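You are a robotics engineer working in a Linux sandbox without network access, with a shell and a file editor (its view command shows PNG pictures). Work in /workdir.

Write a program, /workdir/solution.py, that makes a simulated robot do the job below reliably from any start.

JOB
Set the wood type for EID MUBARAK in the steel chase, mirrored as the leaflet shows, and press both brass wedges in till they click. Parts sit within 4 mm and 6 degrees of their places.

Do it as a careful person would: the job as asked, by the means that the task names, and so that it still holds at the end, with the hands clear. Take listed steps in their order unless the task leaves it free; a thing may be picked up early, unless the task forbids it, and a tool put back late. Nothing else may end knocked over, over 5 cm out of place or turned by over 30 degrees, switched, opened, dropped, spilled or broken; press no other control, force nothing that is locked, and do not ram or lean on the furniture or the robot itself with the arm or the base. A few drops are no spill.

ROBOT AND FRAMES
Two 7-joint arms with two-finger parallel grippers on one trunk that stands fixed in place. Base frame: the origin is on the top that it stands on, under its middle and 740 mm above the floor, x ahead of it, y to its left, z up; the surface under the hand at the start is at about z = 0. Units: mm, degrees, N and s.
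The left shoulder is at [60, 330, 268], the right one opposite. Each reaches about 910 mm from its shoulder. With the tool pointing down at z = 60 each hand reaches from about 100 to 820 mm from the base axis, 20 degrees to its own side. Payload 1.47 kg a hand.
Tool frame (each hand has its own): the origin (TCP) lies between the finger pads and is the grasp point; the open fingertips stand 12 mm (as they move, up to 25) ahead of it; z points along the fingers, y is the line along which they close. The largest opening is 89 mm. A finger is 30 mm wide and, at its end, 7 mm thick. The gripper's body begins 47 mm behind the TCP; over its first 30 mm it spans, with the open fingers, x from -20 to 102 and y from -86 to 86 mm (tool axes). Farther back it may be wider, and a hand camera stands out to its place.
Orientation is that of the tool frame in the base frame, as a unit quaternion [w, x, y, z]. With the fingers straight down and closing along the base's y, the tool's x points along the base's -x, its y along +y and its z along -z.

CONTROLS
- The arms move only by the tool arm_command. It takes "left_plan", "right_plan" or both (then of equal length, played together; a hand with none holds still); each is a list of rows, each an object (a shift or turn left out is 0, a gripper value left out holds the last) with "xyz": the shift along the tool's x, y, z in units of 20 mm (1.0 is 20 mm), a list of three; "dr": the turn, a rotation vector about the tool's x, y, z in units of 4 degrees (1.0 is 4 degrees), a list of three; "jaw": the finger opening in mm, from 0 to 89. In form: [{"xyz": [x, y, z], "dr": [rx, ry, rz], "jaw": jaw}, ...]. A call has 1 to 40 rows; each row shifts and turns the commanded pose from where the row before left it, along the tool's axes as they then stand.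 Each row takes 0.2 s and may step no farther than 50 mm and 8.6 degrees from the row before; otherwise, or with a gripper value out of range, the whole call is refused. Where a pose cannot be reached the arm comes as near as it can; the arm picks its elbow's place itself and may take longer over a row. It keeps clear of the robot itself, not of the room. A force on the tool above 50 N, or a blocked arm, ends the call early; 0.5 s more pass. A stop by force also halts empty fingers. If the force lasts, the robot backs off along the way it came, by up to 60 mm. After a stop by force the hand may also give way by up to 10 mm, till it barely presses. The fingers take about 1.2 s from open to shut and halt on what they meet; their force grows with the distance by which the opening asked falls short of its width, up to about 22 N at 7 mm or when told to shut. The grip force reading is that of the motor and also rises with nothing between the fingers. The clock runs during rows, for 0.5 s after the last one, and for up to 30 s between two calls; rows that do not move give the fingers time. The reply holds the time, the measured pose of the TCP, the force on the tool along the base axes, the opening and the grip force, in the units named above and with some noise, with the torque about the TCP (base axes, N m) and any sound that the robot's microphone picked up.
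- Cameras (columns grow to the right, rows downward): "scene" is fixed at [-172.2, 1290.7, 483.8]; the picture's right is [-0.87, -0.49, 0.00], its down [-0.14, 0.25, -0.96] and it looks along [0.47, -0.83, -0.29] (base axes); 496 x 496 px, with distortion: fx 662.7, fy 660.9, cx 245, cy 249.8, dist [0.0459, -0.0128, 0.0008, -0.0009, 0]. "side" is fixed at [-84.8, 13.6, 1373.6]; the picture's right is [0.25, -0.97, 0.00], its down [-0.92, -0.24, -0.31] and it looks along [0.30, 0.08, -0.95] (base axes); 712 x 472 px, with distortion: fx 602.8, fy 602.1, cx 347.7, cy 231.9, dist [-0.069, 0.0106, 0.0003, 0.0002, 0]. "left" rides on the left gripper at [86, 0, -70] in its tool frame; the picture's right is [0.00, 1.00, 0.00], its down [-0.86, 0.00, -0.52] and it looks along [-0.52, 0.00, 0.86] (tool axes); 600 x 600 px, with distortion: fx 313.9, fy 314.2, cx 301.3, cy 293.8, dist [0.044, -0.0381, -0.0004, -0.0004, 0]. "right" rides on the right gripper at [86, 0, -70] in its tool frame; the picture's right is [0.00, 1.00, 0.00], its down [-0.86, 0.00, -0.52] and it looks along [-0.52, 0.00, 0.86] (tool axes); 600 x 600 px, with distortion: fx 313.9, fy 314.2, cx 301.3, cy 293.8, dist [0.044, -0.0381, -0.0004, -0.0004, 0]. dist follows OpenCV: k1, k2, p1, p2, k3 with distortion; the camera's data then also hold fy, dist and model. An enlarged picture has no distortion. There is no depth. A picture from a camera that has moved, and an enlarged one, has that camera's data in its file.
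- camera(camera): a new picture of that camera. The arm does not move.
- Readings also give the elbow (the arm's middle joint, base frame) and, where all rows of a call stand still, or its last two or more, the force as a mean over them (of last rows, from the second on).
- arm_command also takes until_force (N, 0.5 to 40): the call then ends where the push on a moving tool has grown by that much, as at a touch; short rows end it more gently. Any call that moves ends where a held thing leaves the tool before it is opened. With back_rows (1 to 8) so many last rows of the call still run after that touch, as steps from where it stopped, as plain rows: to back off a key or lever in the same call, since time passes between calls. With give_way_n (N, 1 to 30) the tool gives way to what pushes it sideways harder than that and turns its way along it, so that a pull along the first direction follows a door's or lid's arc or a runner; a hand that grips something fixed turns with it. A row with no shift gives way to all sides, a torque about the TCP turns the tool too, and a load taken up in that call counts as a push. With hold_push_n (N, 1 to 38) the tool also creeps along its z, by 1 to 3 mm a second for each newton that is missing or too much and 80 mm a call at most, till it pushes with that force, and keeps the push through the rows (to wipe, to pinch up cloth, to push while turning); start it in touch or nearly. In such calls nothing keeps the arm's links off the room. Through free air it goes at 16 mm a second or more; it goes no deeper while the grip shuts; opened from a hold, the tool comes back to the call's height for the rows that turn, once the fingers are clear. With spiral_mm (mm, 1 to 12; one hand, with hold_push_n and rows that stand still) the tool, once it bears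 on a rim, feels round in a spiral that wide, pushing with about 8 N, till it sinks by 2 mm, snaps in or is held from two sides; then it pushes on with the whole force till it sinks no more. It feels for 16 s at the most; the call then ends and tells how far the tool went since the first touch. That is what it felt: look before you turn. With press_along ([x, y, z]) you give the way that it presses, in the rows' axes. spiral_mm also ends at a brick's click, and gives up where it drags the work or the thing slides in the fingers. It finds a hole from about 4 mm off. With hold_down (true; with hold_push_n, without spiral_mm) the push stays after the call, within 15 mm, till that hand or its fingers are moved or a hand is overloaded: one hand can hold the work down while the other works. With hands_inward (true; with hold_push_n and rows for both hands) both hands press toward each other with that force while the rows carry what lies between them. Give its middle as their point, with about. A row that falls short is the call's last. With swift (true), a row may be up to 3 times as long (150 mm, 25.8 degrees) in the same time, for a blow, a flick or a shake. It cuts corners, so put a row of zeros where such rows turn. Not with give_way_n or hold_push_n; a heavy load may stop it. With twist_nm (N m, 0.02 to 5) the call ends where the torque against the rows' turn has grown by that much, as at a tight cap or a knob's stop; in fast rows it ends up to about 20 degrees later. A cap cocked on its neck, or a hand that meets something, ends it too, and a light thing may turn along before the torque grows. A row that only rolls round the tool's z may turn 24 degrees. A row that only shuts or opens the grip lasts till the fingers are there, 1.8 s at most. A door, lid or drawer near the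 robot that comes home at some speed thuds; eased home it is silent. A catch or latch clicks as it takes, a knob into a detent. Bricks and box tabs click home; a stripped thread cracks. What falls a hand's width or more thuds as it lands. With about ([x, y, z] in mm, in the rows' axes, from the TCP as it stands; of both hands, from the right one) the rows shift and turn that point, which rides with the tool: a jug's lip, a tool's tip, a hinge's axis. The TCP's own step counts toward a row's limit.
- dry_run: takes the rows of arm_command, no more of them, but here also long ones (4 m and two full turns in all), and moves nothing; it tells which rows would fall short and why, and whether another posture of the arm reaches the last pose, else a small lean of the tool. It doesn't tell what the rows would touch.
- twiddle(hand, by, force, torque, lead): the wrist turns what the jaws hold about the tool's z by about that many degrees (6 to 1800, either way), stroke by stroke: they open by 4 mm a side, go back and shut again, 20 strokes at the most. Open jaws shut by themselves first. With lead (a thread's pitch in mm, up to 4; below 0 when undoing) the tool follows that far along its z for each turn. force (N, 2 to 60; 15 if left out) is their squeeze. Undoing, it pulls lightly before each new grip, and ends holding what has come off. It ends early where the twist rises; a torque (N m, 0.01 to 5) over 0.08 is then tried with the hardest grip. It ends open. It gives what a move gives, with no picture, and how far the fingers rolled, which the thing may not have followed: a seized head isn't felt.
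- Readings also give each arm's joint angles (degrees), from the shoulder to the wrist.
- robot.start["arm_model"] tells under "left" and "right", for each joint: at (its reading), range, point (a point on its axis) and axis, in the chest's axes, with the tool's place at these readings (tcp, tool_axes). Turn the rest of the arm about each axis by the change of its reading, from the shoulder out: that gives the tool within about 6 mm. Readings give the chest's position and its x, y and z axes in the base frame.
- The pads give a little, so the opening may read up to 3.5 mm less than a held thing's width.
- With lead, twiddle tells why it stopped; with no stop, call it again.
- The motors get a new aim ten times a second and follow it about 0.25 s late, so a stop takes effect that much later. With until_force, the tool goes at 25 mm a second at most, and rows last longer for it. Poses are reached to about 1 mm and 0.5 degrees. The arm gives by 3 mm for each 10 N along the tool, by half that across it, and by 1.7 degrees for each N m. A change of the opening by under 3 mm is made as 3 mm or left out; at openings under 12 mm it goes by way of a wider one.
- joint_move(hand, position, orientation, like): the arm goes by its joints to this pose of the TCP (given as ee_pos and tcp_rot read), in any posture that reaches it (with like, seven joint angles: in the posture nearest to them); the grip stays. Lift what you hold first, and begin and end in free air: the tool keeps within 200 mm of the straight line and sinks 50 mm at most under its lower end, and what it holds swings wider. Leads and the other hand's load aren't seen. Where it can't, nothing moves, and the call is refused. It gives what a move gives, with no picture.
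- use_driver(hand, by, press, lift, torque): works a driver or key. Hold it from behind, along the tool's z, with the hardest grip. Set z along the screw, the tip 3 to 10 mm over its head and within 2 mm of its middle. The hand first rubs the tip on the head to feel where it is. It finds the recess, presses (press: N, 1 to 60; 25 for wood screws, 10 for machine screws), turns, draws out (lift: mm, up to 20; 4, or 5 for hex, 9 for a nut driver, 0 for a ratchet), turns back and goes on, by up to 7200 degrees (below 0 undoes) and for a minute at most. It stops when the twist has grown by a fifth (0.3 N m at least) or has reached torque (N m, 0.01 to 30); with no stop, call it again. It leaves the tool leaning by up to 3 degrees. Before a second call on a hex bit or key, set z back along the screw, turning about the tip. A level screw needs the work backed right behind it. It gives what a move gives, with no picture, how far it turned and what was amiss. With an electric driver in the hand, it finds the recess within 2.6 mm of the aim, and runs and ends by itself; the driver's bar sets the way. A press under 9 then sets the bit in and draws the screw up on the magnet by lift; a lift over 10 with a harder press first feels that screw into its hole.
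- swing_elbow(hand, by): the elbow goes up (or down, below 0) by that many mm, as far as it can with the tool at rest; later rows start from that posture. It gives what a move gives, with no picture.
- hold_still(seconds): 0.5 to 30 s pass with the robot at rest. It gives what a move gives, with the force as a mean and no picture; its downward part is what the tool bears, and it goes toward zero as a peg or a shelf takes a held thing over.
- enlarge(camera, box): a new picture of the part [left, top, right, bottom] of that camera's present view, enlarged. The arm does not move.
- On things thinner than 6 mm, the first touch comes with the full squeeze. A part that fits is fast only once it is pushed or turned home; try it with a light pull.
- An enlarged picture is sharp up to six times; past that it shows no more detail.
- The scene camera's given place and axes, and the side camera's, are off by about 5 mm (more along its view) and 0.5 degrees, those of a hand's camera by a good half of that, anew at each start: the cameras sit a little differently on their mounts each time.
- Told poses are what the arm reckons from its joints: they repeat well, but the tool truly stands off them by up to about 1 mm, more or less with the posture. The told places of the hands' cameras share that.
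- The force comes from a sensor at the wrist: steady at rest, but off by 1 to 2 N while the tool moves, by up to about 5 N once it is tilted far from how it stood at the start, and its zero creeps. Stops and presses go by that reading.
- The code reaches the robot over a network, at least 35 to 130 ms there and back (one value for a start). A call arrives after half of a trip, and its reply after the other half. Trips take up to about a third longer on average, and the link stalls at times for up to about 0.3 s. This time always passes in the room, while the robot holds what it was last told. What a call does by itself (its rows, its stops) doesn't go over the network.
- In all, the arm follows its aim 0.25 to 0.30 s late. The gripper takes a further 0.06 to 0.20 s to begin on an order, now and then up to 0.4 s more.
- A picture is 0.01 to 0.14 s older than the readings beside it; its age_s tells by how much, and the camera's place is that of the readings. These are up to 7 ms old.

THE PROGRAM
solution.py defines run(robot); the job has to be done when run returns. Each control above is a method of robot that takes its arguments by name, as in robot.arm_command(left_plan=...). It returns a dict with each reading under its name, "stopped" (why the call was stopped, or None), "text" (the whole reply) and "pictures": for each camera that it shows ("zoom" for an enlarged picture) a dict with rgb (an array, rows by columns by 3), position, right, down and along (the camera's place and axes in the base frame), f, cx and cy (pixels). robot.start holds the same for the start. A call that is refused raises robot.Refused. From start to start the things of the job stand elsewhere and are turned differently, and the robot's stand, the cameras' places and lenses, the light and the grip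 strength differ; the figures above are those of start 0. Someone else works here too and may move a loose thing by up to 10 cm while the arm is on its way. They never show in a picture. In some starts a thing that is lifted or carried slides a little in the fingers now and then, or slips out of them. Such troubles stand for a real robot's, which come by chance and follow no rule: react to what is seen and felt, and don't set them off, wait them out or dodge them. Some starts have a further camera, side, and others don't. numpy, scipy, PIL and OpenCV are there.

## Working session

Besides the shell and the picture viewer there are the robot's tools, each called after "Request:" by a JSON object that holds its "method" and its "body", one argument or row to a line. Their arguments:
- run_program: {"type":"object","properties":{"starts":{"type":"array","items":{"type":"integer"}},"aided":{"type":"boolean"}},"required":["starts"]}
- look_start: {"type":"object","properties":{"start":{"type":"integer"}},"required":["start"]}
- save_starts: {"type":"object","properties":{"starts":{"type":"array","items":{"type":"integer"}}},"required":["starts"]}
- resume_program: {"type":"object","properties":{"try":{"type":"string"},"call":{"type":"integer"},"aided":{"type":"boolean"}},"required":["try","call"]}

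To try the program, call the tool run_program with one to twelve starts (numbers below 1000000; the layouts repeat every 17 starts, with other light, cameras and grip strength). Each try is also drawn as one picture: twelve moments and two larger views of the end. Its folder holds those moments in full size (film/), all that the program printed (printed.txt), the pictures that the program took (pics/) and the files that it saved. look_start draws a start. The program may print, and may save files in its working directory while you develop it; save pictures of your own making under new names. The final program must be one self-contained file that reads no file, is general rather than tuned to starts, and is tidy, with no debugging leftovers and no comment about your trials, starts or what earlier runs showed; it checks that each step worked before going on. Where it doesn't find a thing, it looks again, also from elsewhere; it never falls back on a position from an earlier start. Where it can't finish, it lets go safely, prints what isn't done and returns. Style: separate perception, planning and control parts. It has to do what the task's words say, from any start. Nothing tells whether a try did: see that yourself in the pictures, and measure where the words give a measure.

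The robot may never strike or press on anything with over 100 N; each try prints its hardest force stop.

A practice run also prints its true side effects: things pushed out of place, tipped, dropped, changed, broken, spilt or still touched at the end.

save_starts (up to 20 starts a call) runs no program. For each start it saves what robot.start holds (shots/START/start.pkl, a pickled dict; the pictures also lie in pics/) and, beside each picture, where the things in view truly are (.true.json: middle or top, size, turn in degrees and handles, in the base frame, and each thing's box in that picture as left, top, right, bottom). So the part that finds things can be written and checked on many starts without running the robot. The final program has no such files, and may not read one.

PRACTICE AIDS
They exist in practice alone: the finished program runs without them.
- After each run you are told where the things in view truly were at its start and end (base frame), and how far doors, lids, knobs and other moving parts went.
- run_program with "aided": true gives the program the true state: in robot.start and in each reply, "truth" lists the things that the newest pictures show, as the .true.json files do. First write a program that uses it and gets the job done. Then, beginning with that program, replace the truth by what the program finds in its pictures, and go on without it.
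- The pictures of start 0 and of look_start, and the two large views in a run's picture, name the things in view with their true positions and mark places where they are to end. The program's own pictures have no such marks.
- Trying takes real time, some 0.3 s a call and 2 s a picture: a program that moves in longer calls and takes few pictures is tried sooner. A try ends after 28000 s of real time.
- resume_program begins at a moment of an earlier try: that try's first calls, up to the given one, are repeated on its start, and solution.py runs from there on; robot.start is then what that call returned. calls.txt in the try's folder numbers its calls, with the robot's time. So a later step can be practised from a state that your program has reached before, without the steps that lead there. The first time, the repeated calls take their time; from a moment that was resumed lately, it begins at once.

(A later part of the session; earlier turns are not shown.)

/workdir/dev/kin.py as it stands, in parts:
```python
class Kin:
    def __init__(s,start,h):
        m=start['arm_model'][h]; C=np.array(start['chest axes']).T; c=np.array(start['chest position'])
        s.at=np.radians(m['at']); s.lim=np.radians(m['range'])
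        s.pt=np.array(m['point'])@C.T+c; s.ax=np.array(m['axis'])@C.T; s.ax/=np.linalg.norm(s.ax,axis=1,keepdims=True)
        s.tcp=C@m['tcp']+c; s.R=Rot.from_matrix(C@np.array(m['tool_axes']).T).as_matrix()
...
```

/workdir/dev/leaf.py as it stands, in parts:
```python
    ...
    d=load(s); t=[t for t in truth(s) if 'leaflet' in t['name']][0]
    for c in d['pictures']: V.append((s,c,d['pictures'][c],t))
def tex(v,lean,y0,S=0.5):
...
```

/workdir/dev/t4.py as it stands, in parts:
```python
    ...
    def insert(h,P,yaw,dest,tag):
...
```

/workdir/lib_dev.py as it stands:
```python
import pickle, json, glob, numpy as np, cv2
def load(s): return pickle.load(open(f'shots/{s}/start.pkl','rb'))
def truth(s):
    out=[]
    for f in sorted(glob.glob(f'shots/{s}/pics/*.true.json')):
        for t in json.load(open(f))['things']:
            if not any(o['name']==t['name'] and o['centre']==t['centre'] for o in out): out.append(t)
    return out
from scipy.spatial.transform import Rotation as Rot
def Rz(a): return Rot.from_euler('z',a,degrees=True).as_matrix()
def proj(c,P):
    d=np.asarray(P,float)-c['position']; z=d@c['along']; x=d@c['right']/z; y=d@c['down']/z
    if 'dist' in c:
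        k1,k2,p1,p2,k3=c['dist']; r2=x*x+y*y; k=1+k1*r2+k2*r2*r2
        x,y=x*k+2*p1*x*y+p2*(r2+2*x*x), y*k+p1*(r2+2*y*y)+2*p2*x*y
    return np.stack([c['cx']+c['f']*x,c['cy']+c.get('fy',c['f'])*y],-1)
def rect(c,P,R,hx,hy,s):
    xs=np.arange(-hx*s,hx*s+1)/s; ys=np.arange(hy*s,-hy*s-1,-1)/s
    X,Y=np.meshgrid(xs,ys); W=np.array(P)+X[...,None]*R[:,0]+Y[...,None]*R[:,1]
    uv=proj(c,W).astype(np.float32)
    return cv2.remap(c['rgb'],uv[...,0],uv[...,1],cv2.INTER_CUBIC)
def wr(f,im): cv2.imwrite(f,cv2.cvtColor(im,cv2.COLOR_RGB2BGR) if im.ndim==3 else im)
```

View /workdir/start0/pics/000_scene.png

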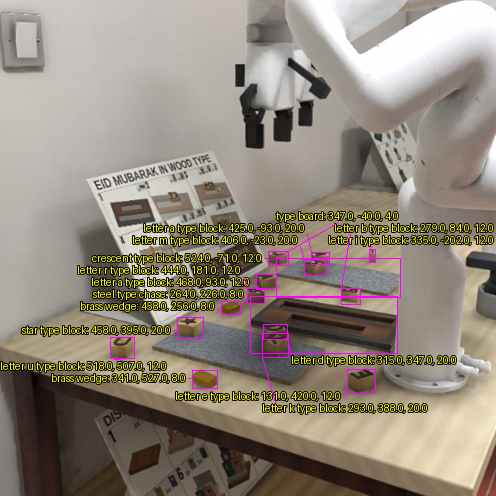

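View /workdir/start0/pics/000_side.png

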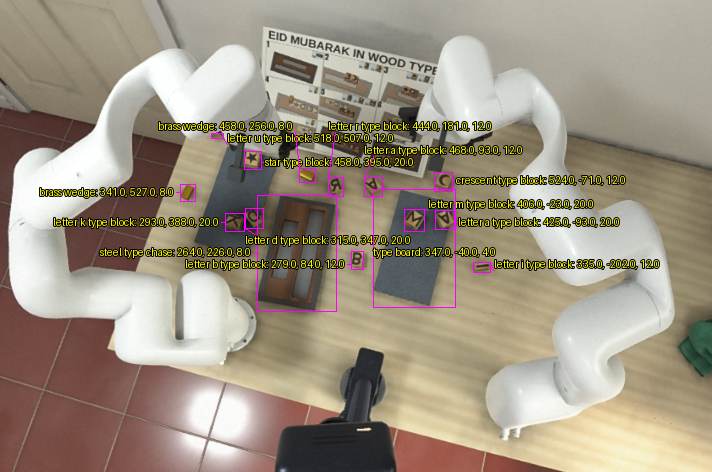

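```bash
cd /workdir; cat > dev/plan.py <<'E'
import sys; sys.path.insert(0,'.')
from lib_dev import *
tiles=[]
for s in range(17):
    T=truth(s); im=np.full((440,500,3),255,np.uint8)
    def px(p): return (int(250-(p[1]-100)*0.36),int(400-p[0]*0.36))
    for c,r in (((60,330),46),((60,-330),46),((0,0),50)): cv2.circle(im,px(c),int(r*.36),(0,0,0),1)
    for t in T:
        n=t['name']; c=np.array(t['centre'][:2],float); sz=t['size']; R=Rz(t['yaw'])[:2,:2]
        pts=np.array([px(c+R@np.array([a*sz[0]/2,b*sz[1]/2])) for a,b in((1,1),(1,-1),(-1,-1),(-1,1))])
        col=(200,0,0) if 'block' in n else (0,160,200) if 'wedge' in n else (0,0,0) if 'chase' in n else (0,150,0)
        cv2.polylines(im,[pts],True,col,1)
        if 'block' in n or 'wedge' in n:
            l=n.split()[1].upper() if 'letter' in n else n[:2]
            cv2.putText(im,l+('!' if (t['tilt'] not in(0,90)) else ''),(px(c)[0]+6,px(c)[1]),0,.4,(0,0,255),1)
        if 'chase' in n: cv2.line(im,px(c),px(c+R@[0,90]),(0,0,255),1)
    cv2.putText(im,str(s)+(' side' if 'side' in load(s)['pictures'] else ''),(5,20),0,.7,(0,0,0),2); cv2.rectangle(im,(0,0),(499,439),(128,128,128))
    tiles.append(im)
while len(tiles)%3: tiles.append(np.full_like(im,255))
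cv2.imwrite('pics/plan_a.png',np.vstack([np.hstack(tiles[i:i+3]) for i in (0,3,6)]))
cv2.imwrite('pics/plan_b.png',np.vstack([np.hstack(tiles[i:i+3]) for i in (9,12,15)]))
print(truth(0)[:4]); s=load(0); print(s.keys()); print(s['arm_model']['left']); print({k:v for k,v in s['pictures']['left'].items() if k!='rgb'})
E
python3 dev/plan.py
```

```text
[{'name': 'steel type chase', 'centre': [264.0, 226.0, 8.0], 'size': [260.0, 136.0, 15.0], 'yaw': 4.0, 'tilt': 0, 'foot_top_z': [0.0, 15.0], 'box': [134, -72, 304, 219]}, {'name': 'crescent type block', 'centre': [524.0, -71.0, 12.0], 'size': [31.0, 34.0, 23.0], 'yaw': 82.0, 'tilt': 0, 'foot_top_z': [0.0, 23.0], 'box': [41, 285, 76, 312]}, {'name': 'letter e type block', 'centre': [131.0, 420.0, 12.0], 'size': [22.0, 34.0, 23.0], 'yaw': 150.0, 'tilt': 0, 'foot_top_z': [0.0, 23.0], 'box': [408, -75, 462, -36]}, {'name': 'letter i type block', 'centre': [335.0, -202.0, 12.0], 'size': [13.0, 34.0, 23.0], 'yaw': 22.0, 'tilt': 0, 'foot_top_z': [0.0, 23.0]}]
dict_keys(['stopped', 'text', 't', 'left_ee_pos', 'left_tcp_rot', 'left_contact_force', 'left_torque', 'left_opening', 'left_gripper_force', 'left_joint angles', 'left_elbow', 'right_ee_pos', 'right_tcp_rot', 'right_contact_force', 'right_torque', 'right_opening', 'right_gripper_force', 'right_joint angles', 'right_elbow', 'chest position', 'chest axes', 'pictures', 'arm_model'])
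{'at': [72.0, -52.76, -38.24, 126.27, -29.87, 98.37, -138.28], 'range': [[-175.0, 175.0], [-116.0, 118.0], [-175.0, 175.0], [-3.0, 181.0], [-175.0, 175.0], [-95.0, 178.0], [-175.0, 175.0]], 'point': [[60.0, 330.0, 0.0], [60.0, 330.0, 0.0], [-12.1, 551.8, 177.4], [26.5, 538.1, 210.2], [297.9, 348.1, 326.7], [297.9, 348.1, 326.7], [354.6, 297.5, 229.7]], 'axis': [[0.0, 0.0, -1.0], [0.951, 0.3091, 0.0], [0.246, -0.7571, -0.6052], [0.6311, 0.599, -0.4928], [-0.7386, 0.6581, -0.146], [0.6653, 0.7466, -0.0002], [-0.0002, 0.0004, 1.0]], 'slides': [False, False, False, False, False, False, False], 'tcp': [354.7, 297.4, 79.9], 'tool_axes': [[-1.0, -0.0003, -0.0002], [-0.0003, 1.0, -0.0004], [0.0002, -0.0004, -1.0]]}
{'position': array([267.9, 298.4, 418. ]), 'right': array([8.e-04, 1.e+00, 4.e-04]), 'down': array([ 8.552e-01, -8.000e-04,  5.183e-01]), 'along': array([ 5.183e-01, -1.000e-04, -8.552e-01]), 'f': 313.9, 'cx': 301.3, 'cy': 293.8, 'fy': 314.2, 'dist': array([ 0.044 , -0.0381, -0.0004, -0.0004,  0.    ]), 'model': 'radial', 'age_s': 0.041}
```

View /workdir/pics/plan_a.png

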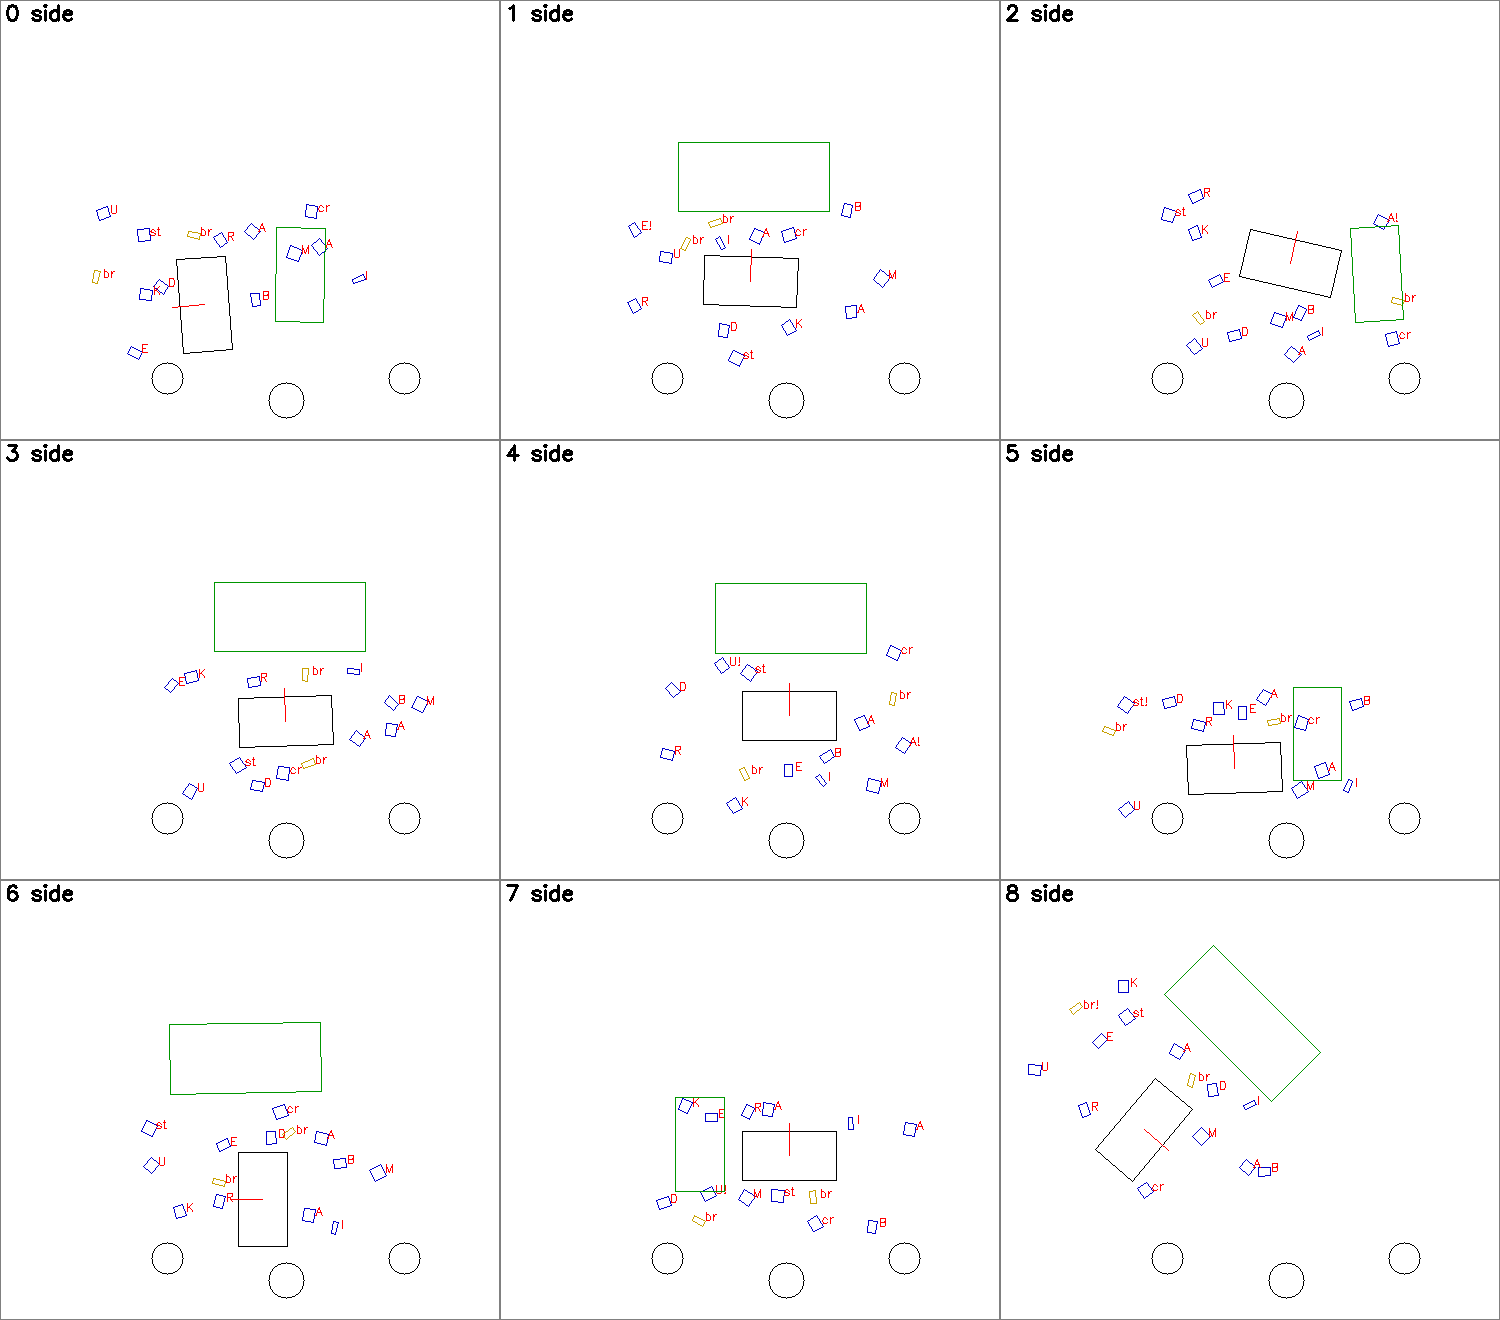

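View /workdir/pics/plan_b.png

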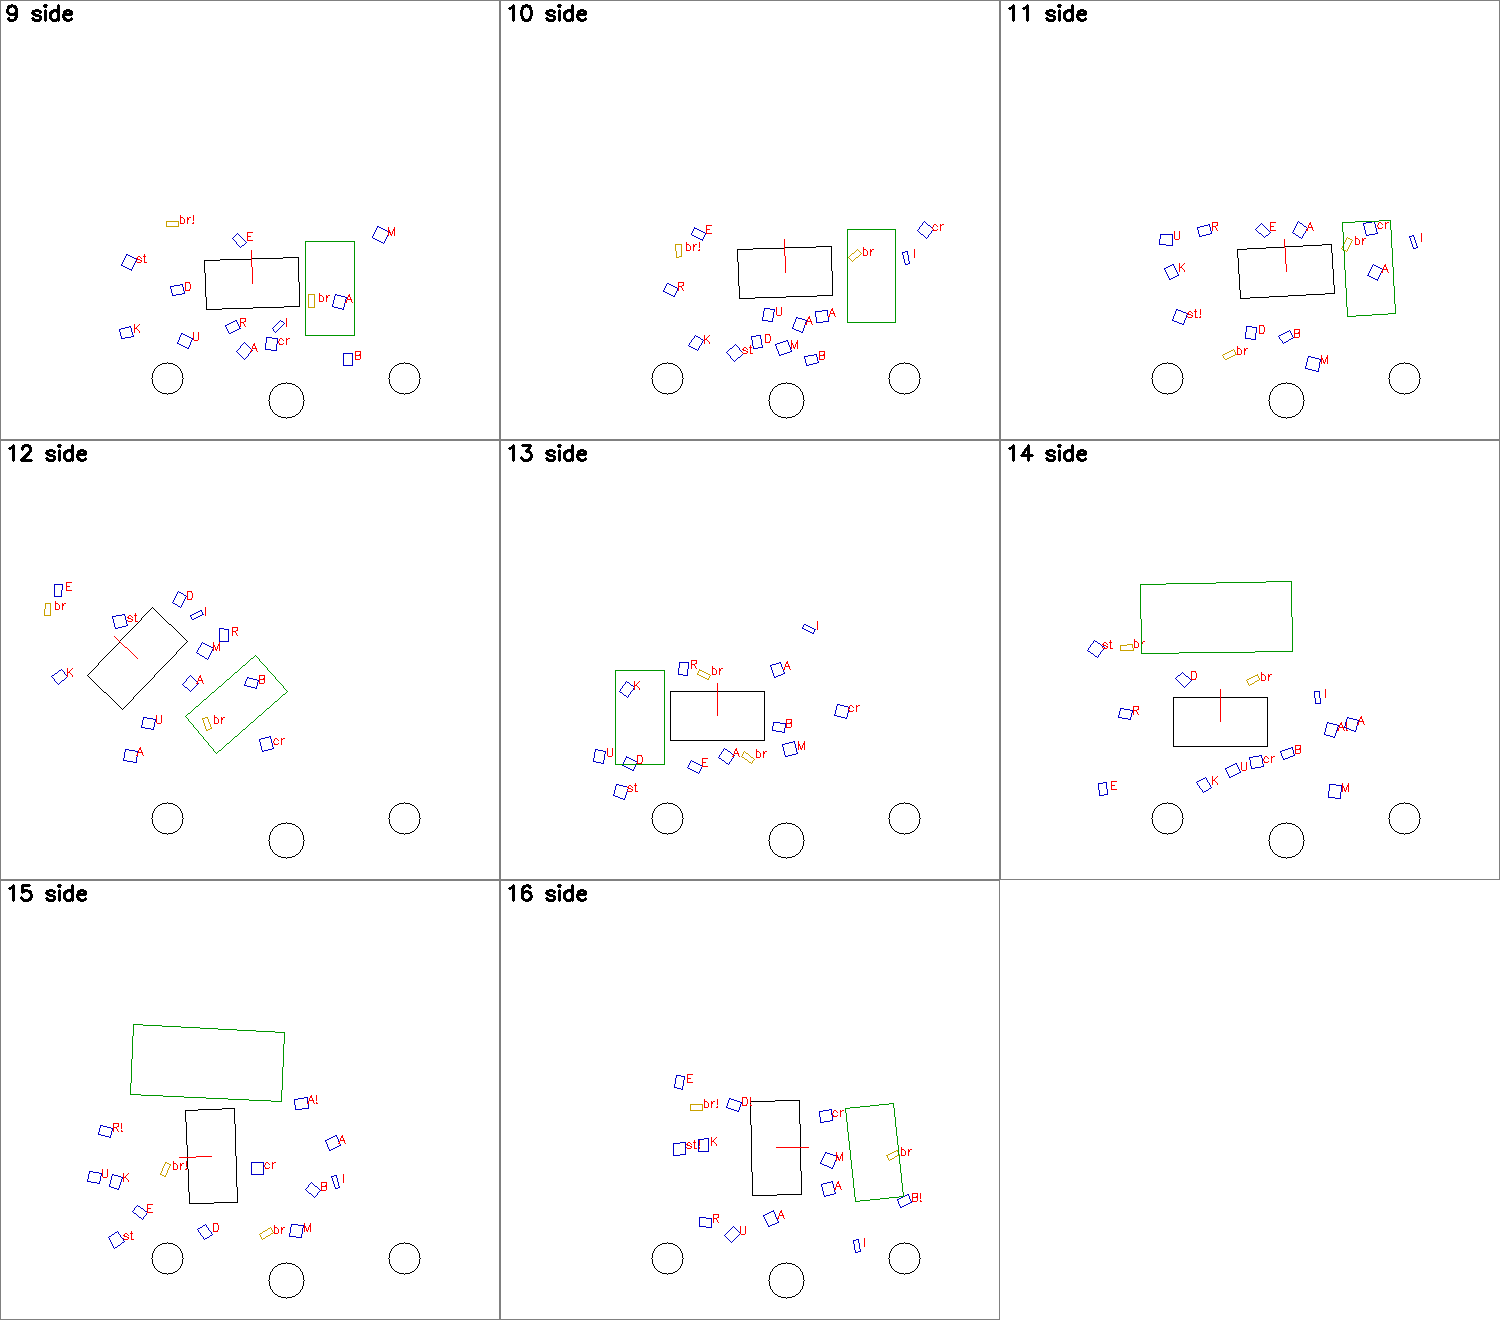

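```bash
cd /workdir; python3 - <<'E'
import pickle,glob
for f in ['runs/005_start3/b1.pkl','runs/005_start3/c0.pkl','runs/005_start3/g0.pkl','runs/004_start3/w0.pkl','runs/008_start3/Ba.pkl']:
    p=pickle.load(open(f,'rb')); print(f,p['rgb'].shape,{k:v for k,v in p.items() if k!='rgb'})
E
ls runs/005_start3 runs/004_start3 runs/008_start3 runs/006_start3 | tr '\n' ' '; cat dev/mont.py; python3 dev/mont.py pics/m1.png 5 320 runs/005_start3/b{1,2,3,4,5,6,7,8,9,10,11,12}.png runs/004_start3/w{0,1,2,3,4}.png runs/008_start3/{Ba,Bc,Ib}.png; cat dev/leaf.py
```

```text
runs/005_start3/b1.pkl (600, 600, 3) {'position': array([184. ,   7.4, 213.3]), 'right': array([2.0e-04, 1.0e+00, 2.4e-03]), 'down': array([ 0.8564, -0.0014,  0.5163]), 'along': array([ 0.5163,  0.0019, -0.8564]), 'f': 1543.1, 'cx': 303.6, 'cy': 1209.3, 'age_s': 0.042}
runs/005_start3/c0.pkl (600, 600, 3) {'position': array([3.304e+02, 3.000e-01, 2.448e+02]), 'right': array([3.0e-04, 1.0e+00, 2.1e-03]), 'down': array([ 9.809e-01, -7.000e-04,  1.946e-01]), 'along': array([ 0.1946,  0.0021, -0.9809]), 'f': 485.1, 'cx': 300.0, 'cy': 398.1, 'age_s': 0.025}
runs/005_start3/g0.pkl (496, 496, 3) {'position': array([ 199.5, -828.7,  501. ]), 'right': array([ 0.9858, -0.1682,  0.    ]), 'down': array([-0.0787, -0.461 , -0.8839]), 'along': array([ 0.1487,  0.8713, -0.4676]), 'f': 1715.1, 'cx': 269.4, 'cy': 440.2, 'age_s': 0.121}
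runs/004_start3/w0.pkl (600, 600, 3) {'position': array([131.6, -94.2, 157.4]), 'right': array([-0.3597,  0.9331,  0.0018]), 'down': array([0.7998, 0.3073, 0.5157]), 'along': array([ 0.4806,  0.187 , -0.8568]), 'f': 1729.5, 'cx': 293.3, 'cy': 328.9, 'age_s': 0.045}
runs/008_start3/Ba.pkl (600, 600, 3) {'position': array([  94.3, -107. ,   46.8]), 'right': array([-0.3592,  0.9333, -0.0014]), 'down': array([0.4466, 0.1732, 0.8778]), 'along': array([ 0.8195,  0.3147, -0.479 ]), 'f': 974.9, 'cx': 303.8, 'cy': 108.8, 'age_s': 0.047}
runs/004_start3: calls.txt film film.png pics printed.txt solution.py w0.pkl w0.png w0_full.pkl w0_full.png w1.pkl w1.png w1_full.pkl w1_full.png w2.pkl w2.png w2_full.pkl w2_full.png w3.pkl w3.png w3_full.pkl w3_full.png w4.pkl w4.png w4_full.pkl w4_full.png  runs/005_start3: b1.pkl b1.png b10.pkl b10.png b10_full.pkl b10_full.png b11.pkl b11.png b11_full.pkl b11_full.png b12.pkl b12.png b12_full.pkl b12_full.png b1_full.pkl b1_full.png b2.pkl b2.png b2_full.pkl b2_full.png b3.pkl b3.png b3_full.pkl b3_full.png b4.pkl b4.png b4_full.pkl b4_full.png b5.pkl b5.png b5_full.pkl b5_full.png b6.pkl b6.png b6_full.pkl b6_full.png b7.pkl b7.png b7_full.pkl b7_full.png b8.pkl b8.png b8_full.pkl b8_full.png b9.pkl b9.png b9_full.pkl b9_full.png c0.pkl c0.png c0_full.pkl c0_full.png c1.pkl c1.png c1_full.pkl c1_full.png c2.pkl c2.png c2_full.pkl c2_full.png c3.pkl c3.png c3_full.pkl c3_full.png calls.txt film film.png g0.pkl g0.png g0_full.pkl g0_full.png g1.pkl g1.png g1_full.pkl g1_full.png g2.pkl g2.png g2_full.pkl g2_full.png g2h.pkl g2h.png g2h_full.pkl g2h_full.png g3.pkl g3.png g3_full.pkl g3_full.png g3h.pkl g3h.png g3h_full.pkl g3h_full.png pics printed.txt solution.py truth.pkl  runs/006_start3: calls.txt film film.png m0.pkl m0.png m1.pkl m1.png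 pics printed.txt solution.py  runs/008_start3: Ba.pkl Ba.png Ba_full.pkl Ba_full.png Bb.pkl Bb.png Bb_full.pkl Bb_full.png Bc.pkl Bc.png Bc_full.pkl Bc_full.png Bs.pkl Bs.png Bs_full.pkl Bs_full.png Ia.pkl Ia.png Ia_full.pkl Ia_full.png Ib.pkl Ib.png Ib_full.pkl Ib_full.png Ic.pkl Ic.png Ic_full.pkl Ic_full.png L.pkl L.png L_full.pkl L_full.png calls.txt film film.png pics printed.txt solution.py import sys,cv2,numpy as np
out=sys.argv[1]; n=int(sys.argv[2]); sz=int(sys.argv[3])
ims=[]
for f in sys.argv[4:]:
    im=cv2.imread(f); k=sz/max(im.shape[:2]); im=cv2.resize(im,None,fx=k,fy=k,interpolation=cv2.INTER_AREA if k<1 else cv2.INTER_CUBIC)
    c=np.zeros((sz,sz,3),np.uint8); c[:im.shape[0],:im.shape[1]]=im[:sz,:sz]
    cv2.putText(c,f.split('/')[-1][:-4],(3,14),0,0.5,(0,255,255),1); ims.append(c)
while len(ims)%n: ims.append(ims[0]*0)
cv2.imwrite(out,np.vstack([np.hstack(ims[i:i+n]) for i in range(0,len(ims),n)]))
import sys; sys.path.insert(0,'/workdir')
from lib_dev import *
from scipy.optimize import minimize
V=[]
for s in (1,3,4,6,8,14,15):
    d=load(s); t=[t for t in truth(s) if 'leaflet' in t['name']][0]
    for c in d['pictures']: V.append((s,c,d['pictures'][c],t))
def tex(v,lean,y0,S=0.5):
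    R=Rz(v[3]['yaw']); a=np.radians(lean); up=R@[0,np.sin(a),np.cos(a)]
    P=np.array([*v[3]['centre'][:2],0])+R@[0,y0,0]+up*160
    return rect(v[2],P,np.c_[R[:,0],up,np.cross(R[:,0],up)],220,170,S)
def feat(im):
    g=np.log(im.astype(np.float32).mean(2)+10); g=cv2.GaussianBlur(g,(0,0),1.5)-cv2.GaussianBlur(g,(0,0),8); return np.tanh(g*3)
def cost(p):
    F=np.array([feat(tex(v,*p)) for v in V]); return -(F.mean(0)**2).mean()
r=minimize(cost,[32,-98],method='Nelder-Mead',options=dict(initial_simplex=[[32,-98],[35,-98],[32,-104]],xatol=.1)); print(r.x)
ims=np.array([tex(v,*r.x,2) for v in V if v[0] in (4,8,15,6,1,3) and v[1]=='side' or (v[0]==8 and v[1]=='scene')]).astype(np.float32)
g=ims.mean(3); g/=np.percentile(g,85,axis=(1,2))[:,None,None]; g[g==0]=np.nan
m=np.nanmedian(g,0); np.save('dev/leaftex.npy',m)
o=np.clip(m*220,0,255).astype(np.uint8); o=cv2.cvtColor(o,cv2.COLOR_GRAY2RGB)
for x in range(-220,221,20): cv2.line(o,((x+220)*2,0),((x+220)*2,8 if x%100 else 20),(255,0,0),1)
for y in range(0,330,20): cv2.line(o,(0,(330-y)*2),(8 if y%100 else 20,(330-y)*2),(255,0,0),1)
wr('pics/a.png',o)
```

View /workdir/pics/m1.png

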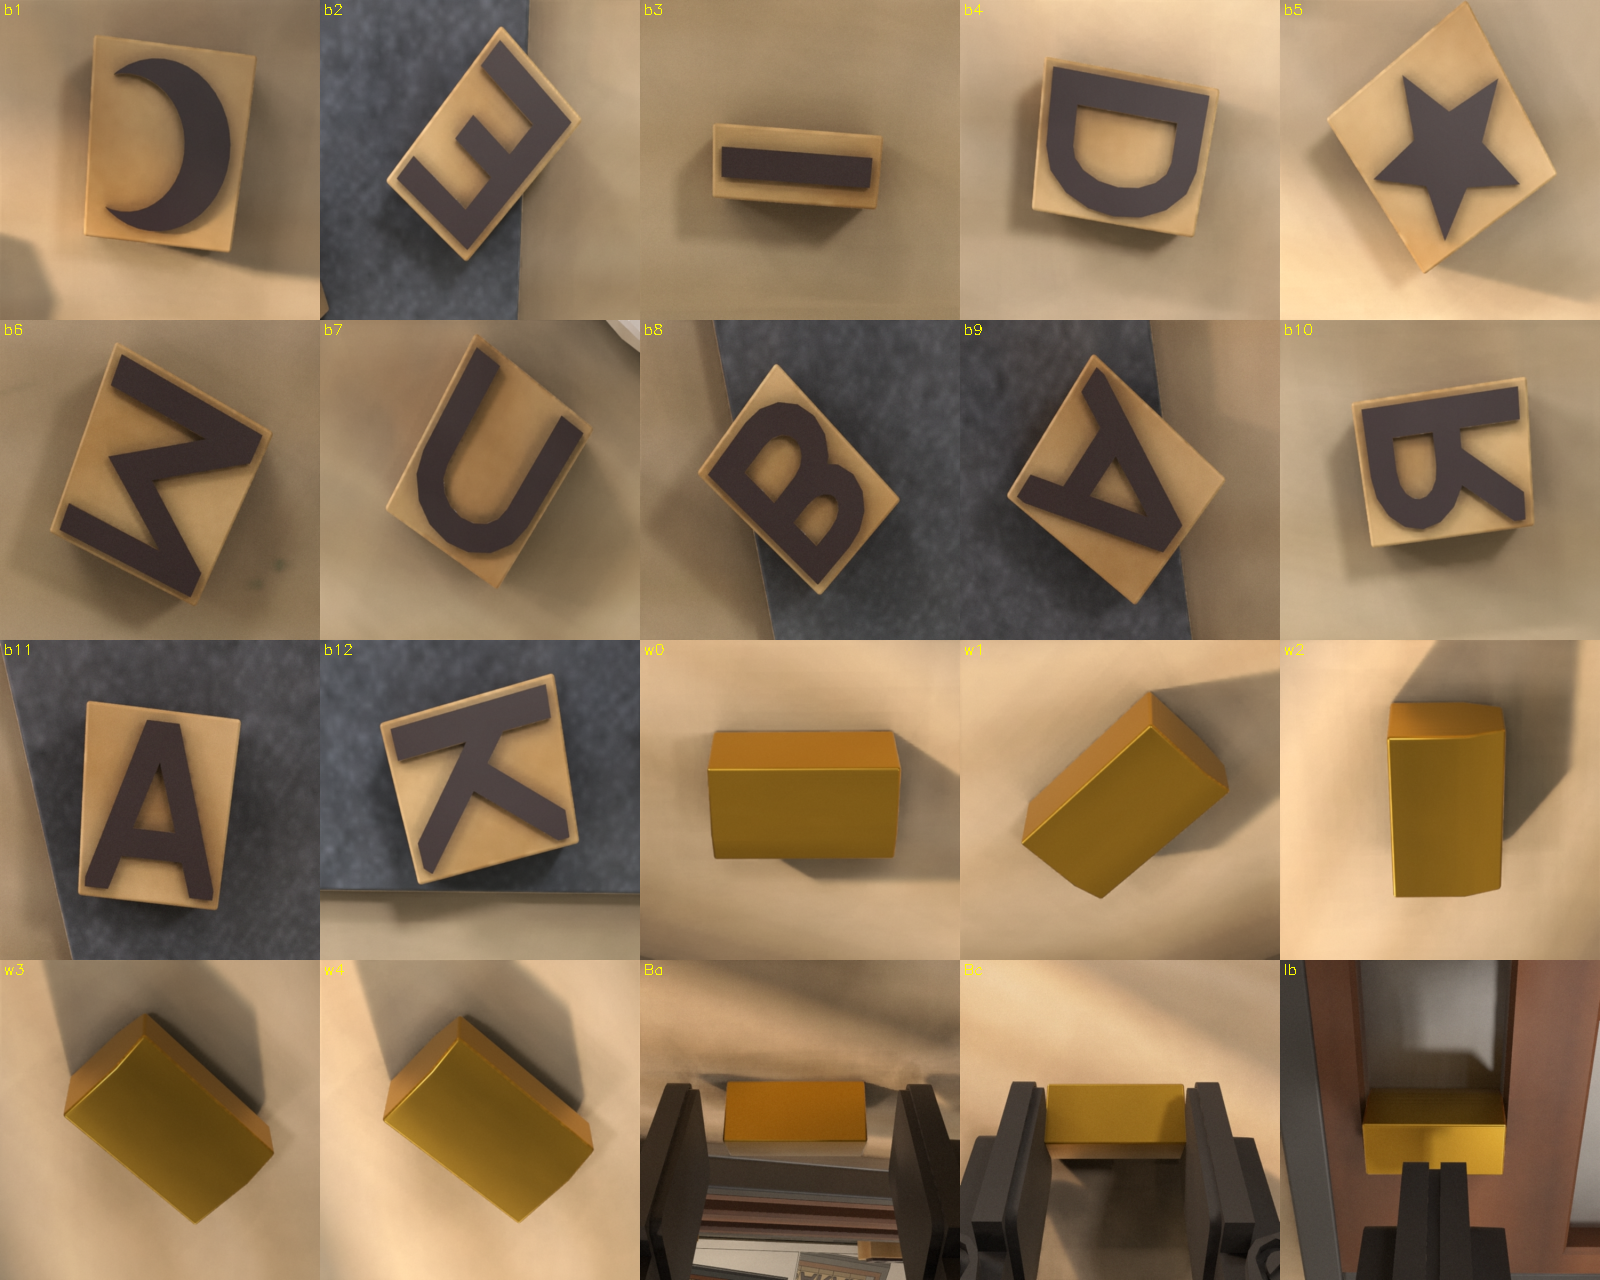

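```bash
cd /workdir; ls runs/002_start3/pics runs/003_start3 pics; python3 dev/mont.py pics/m1.png 3 500 runs/005_start3/g{0,1,2,3}.png runs/006_start3/m{0,1}.png
```

```text
pics:
a.png
b.png
m1.png
plan_a.png
plan_b.png
sideA.png
sideB.png

runs/002_start3/pics:
000_left.json
000_left.png
000_right.json
000_right.png
000_scene.json
000_scene.png
000_side.json
000_side.png
001_zoom.json
001_zoom.png
002_zoom.json
002_zoom.png
003_zoom.json
003_zoom.png
004_zoom.json
004_zoom.png
005_zoom.json
005_zoom.png
006_zoom.json
006_zoom.png
007_zoom.json
007_zoom.png

runs/003_start3:
pics
```

View /workdir/pics/m1.png

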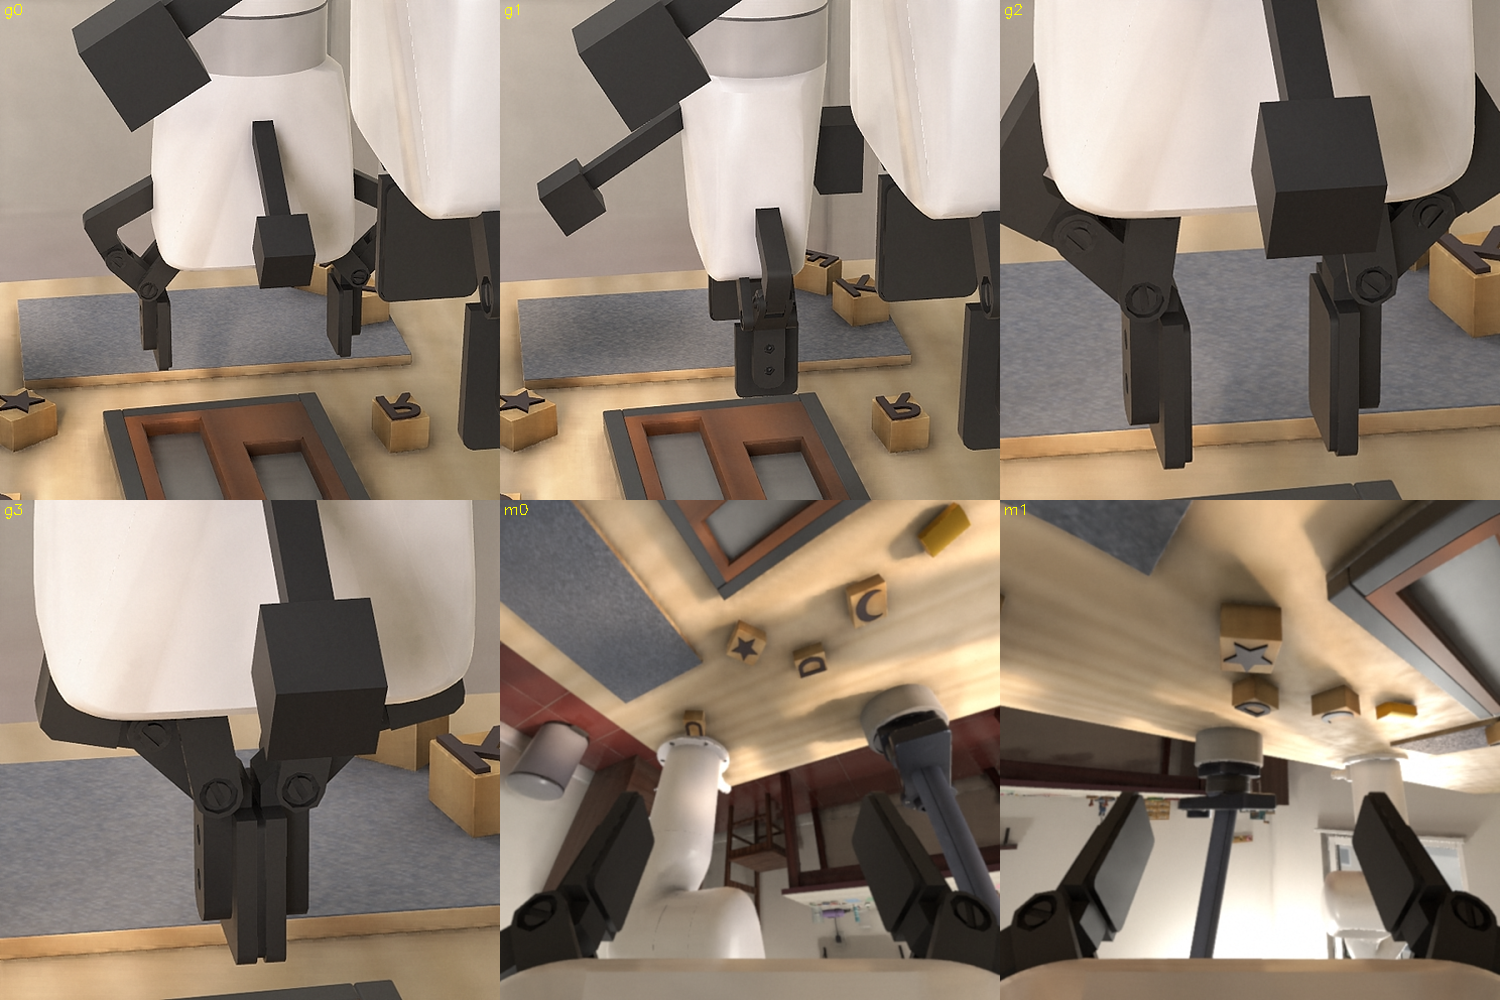

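```bash
cd /workdir; python3 dev/mont.py pics/m1.png 3 560 runs/002_start3/pics/00{2,3,4,5,6,7}_zoom.png
```

```text
(no output)
```

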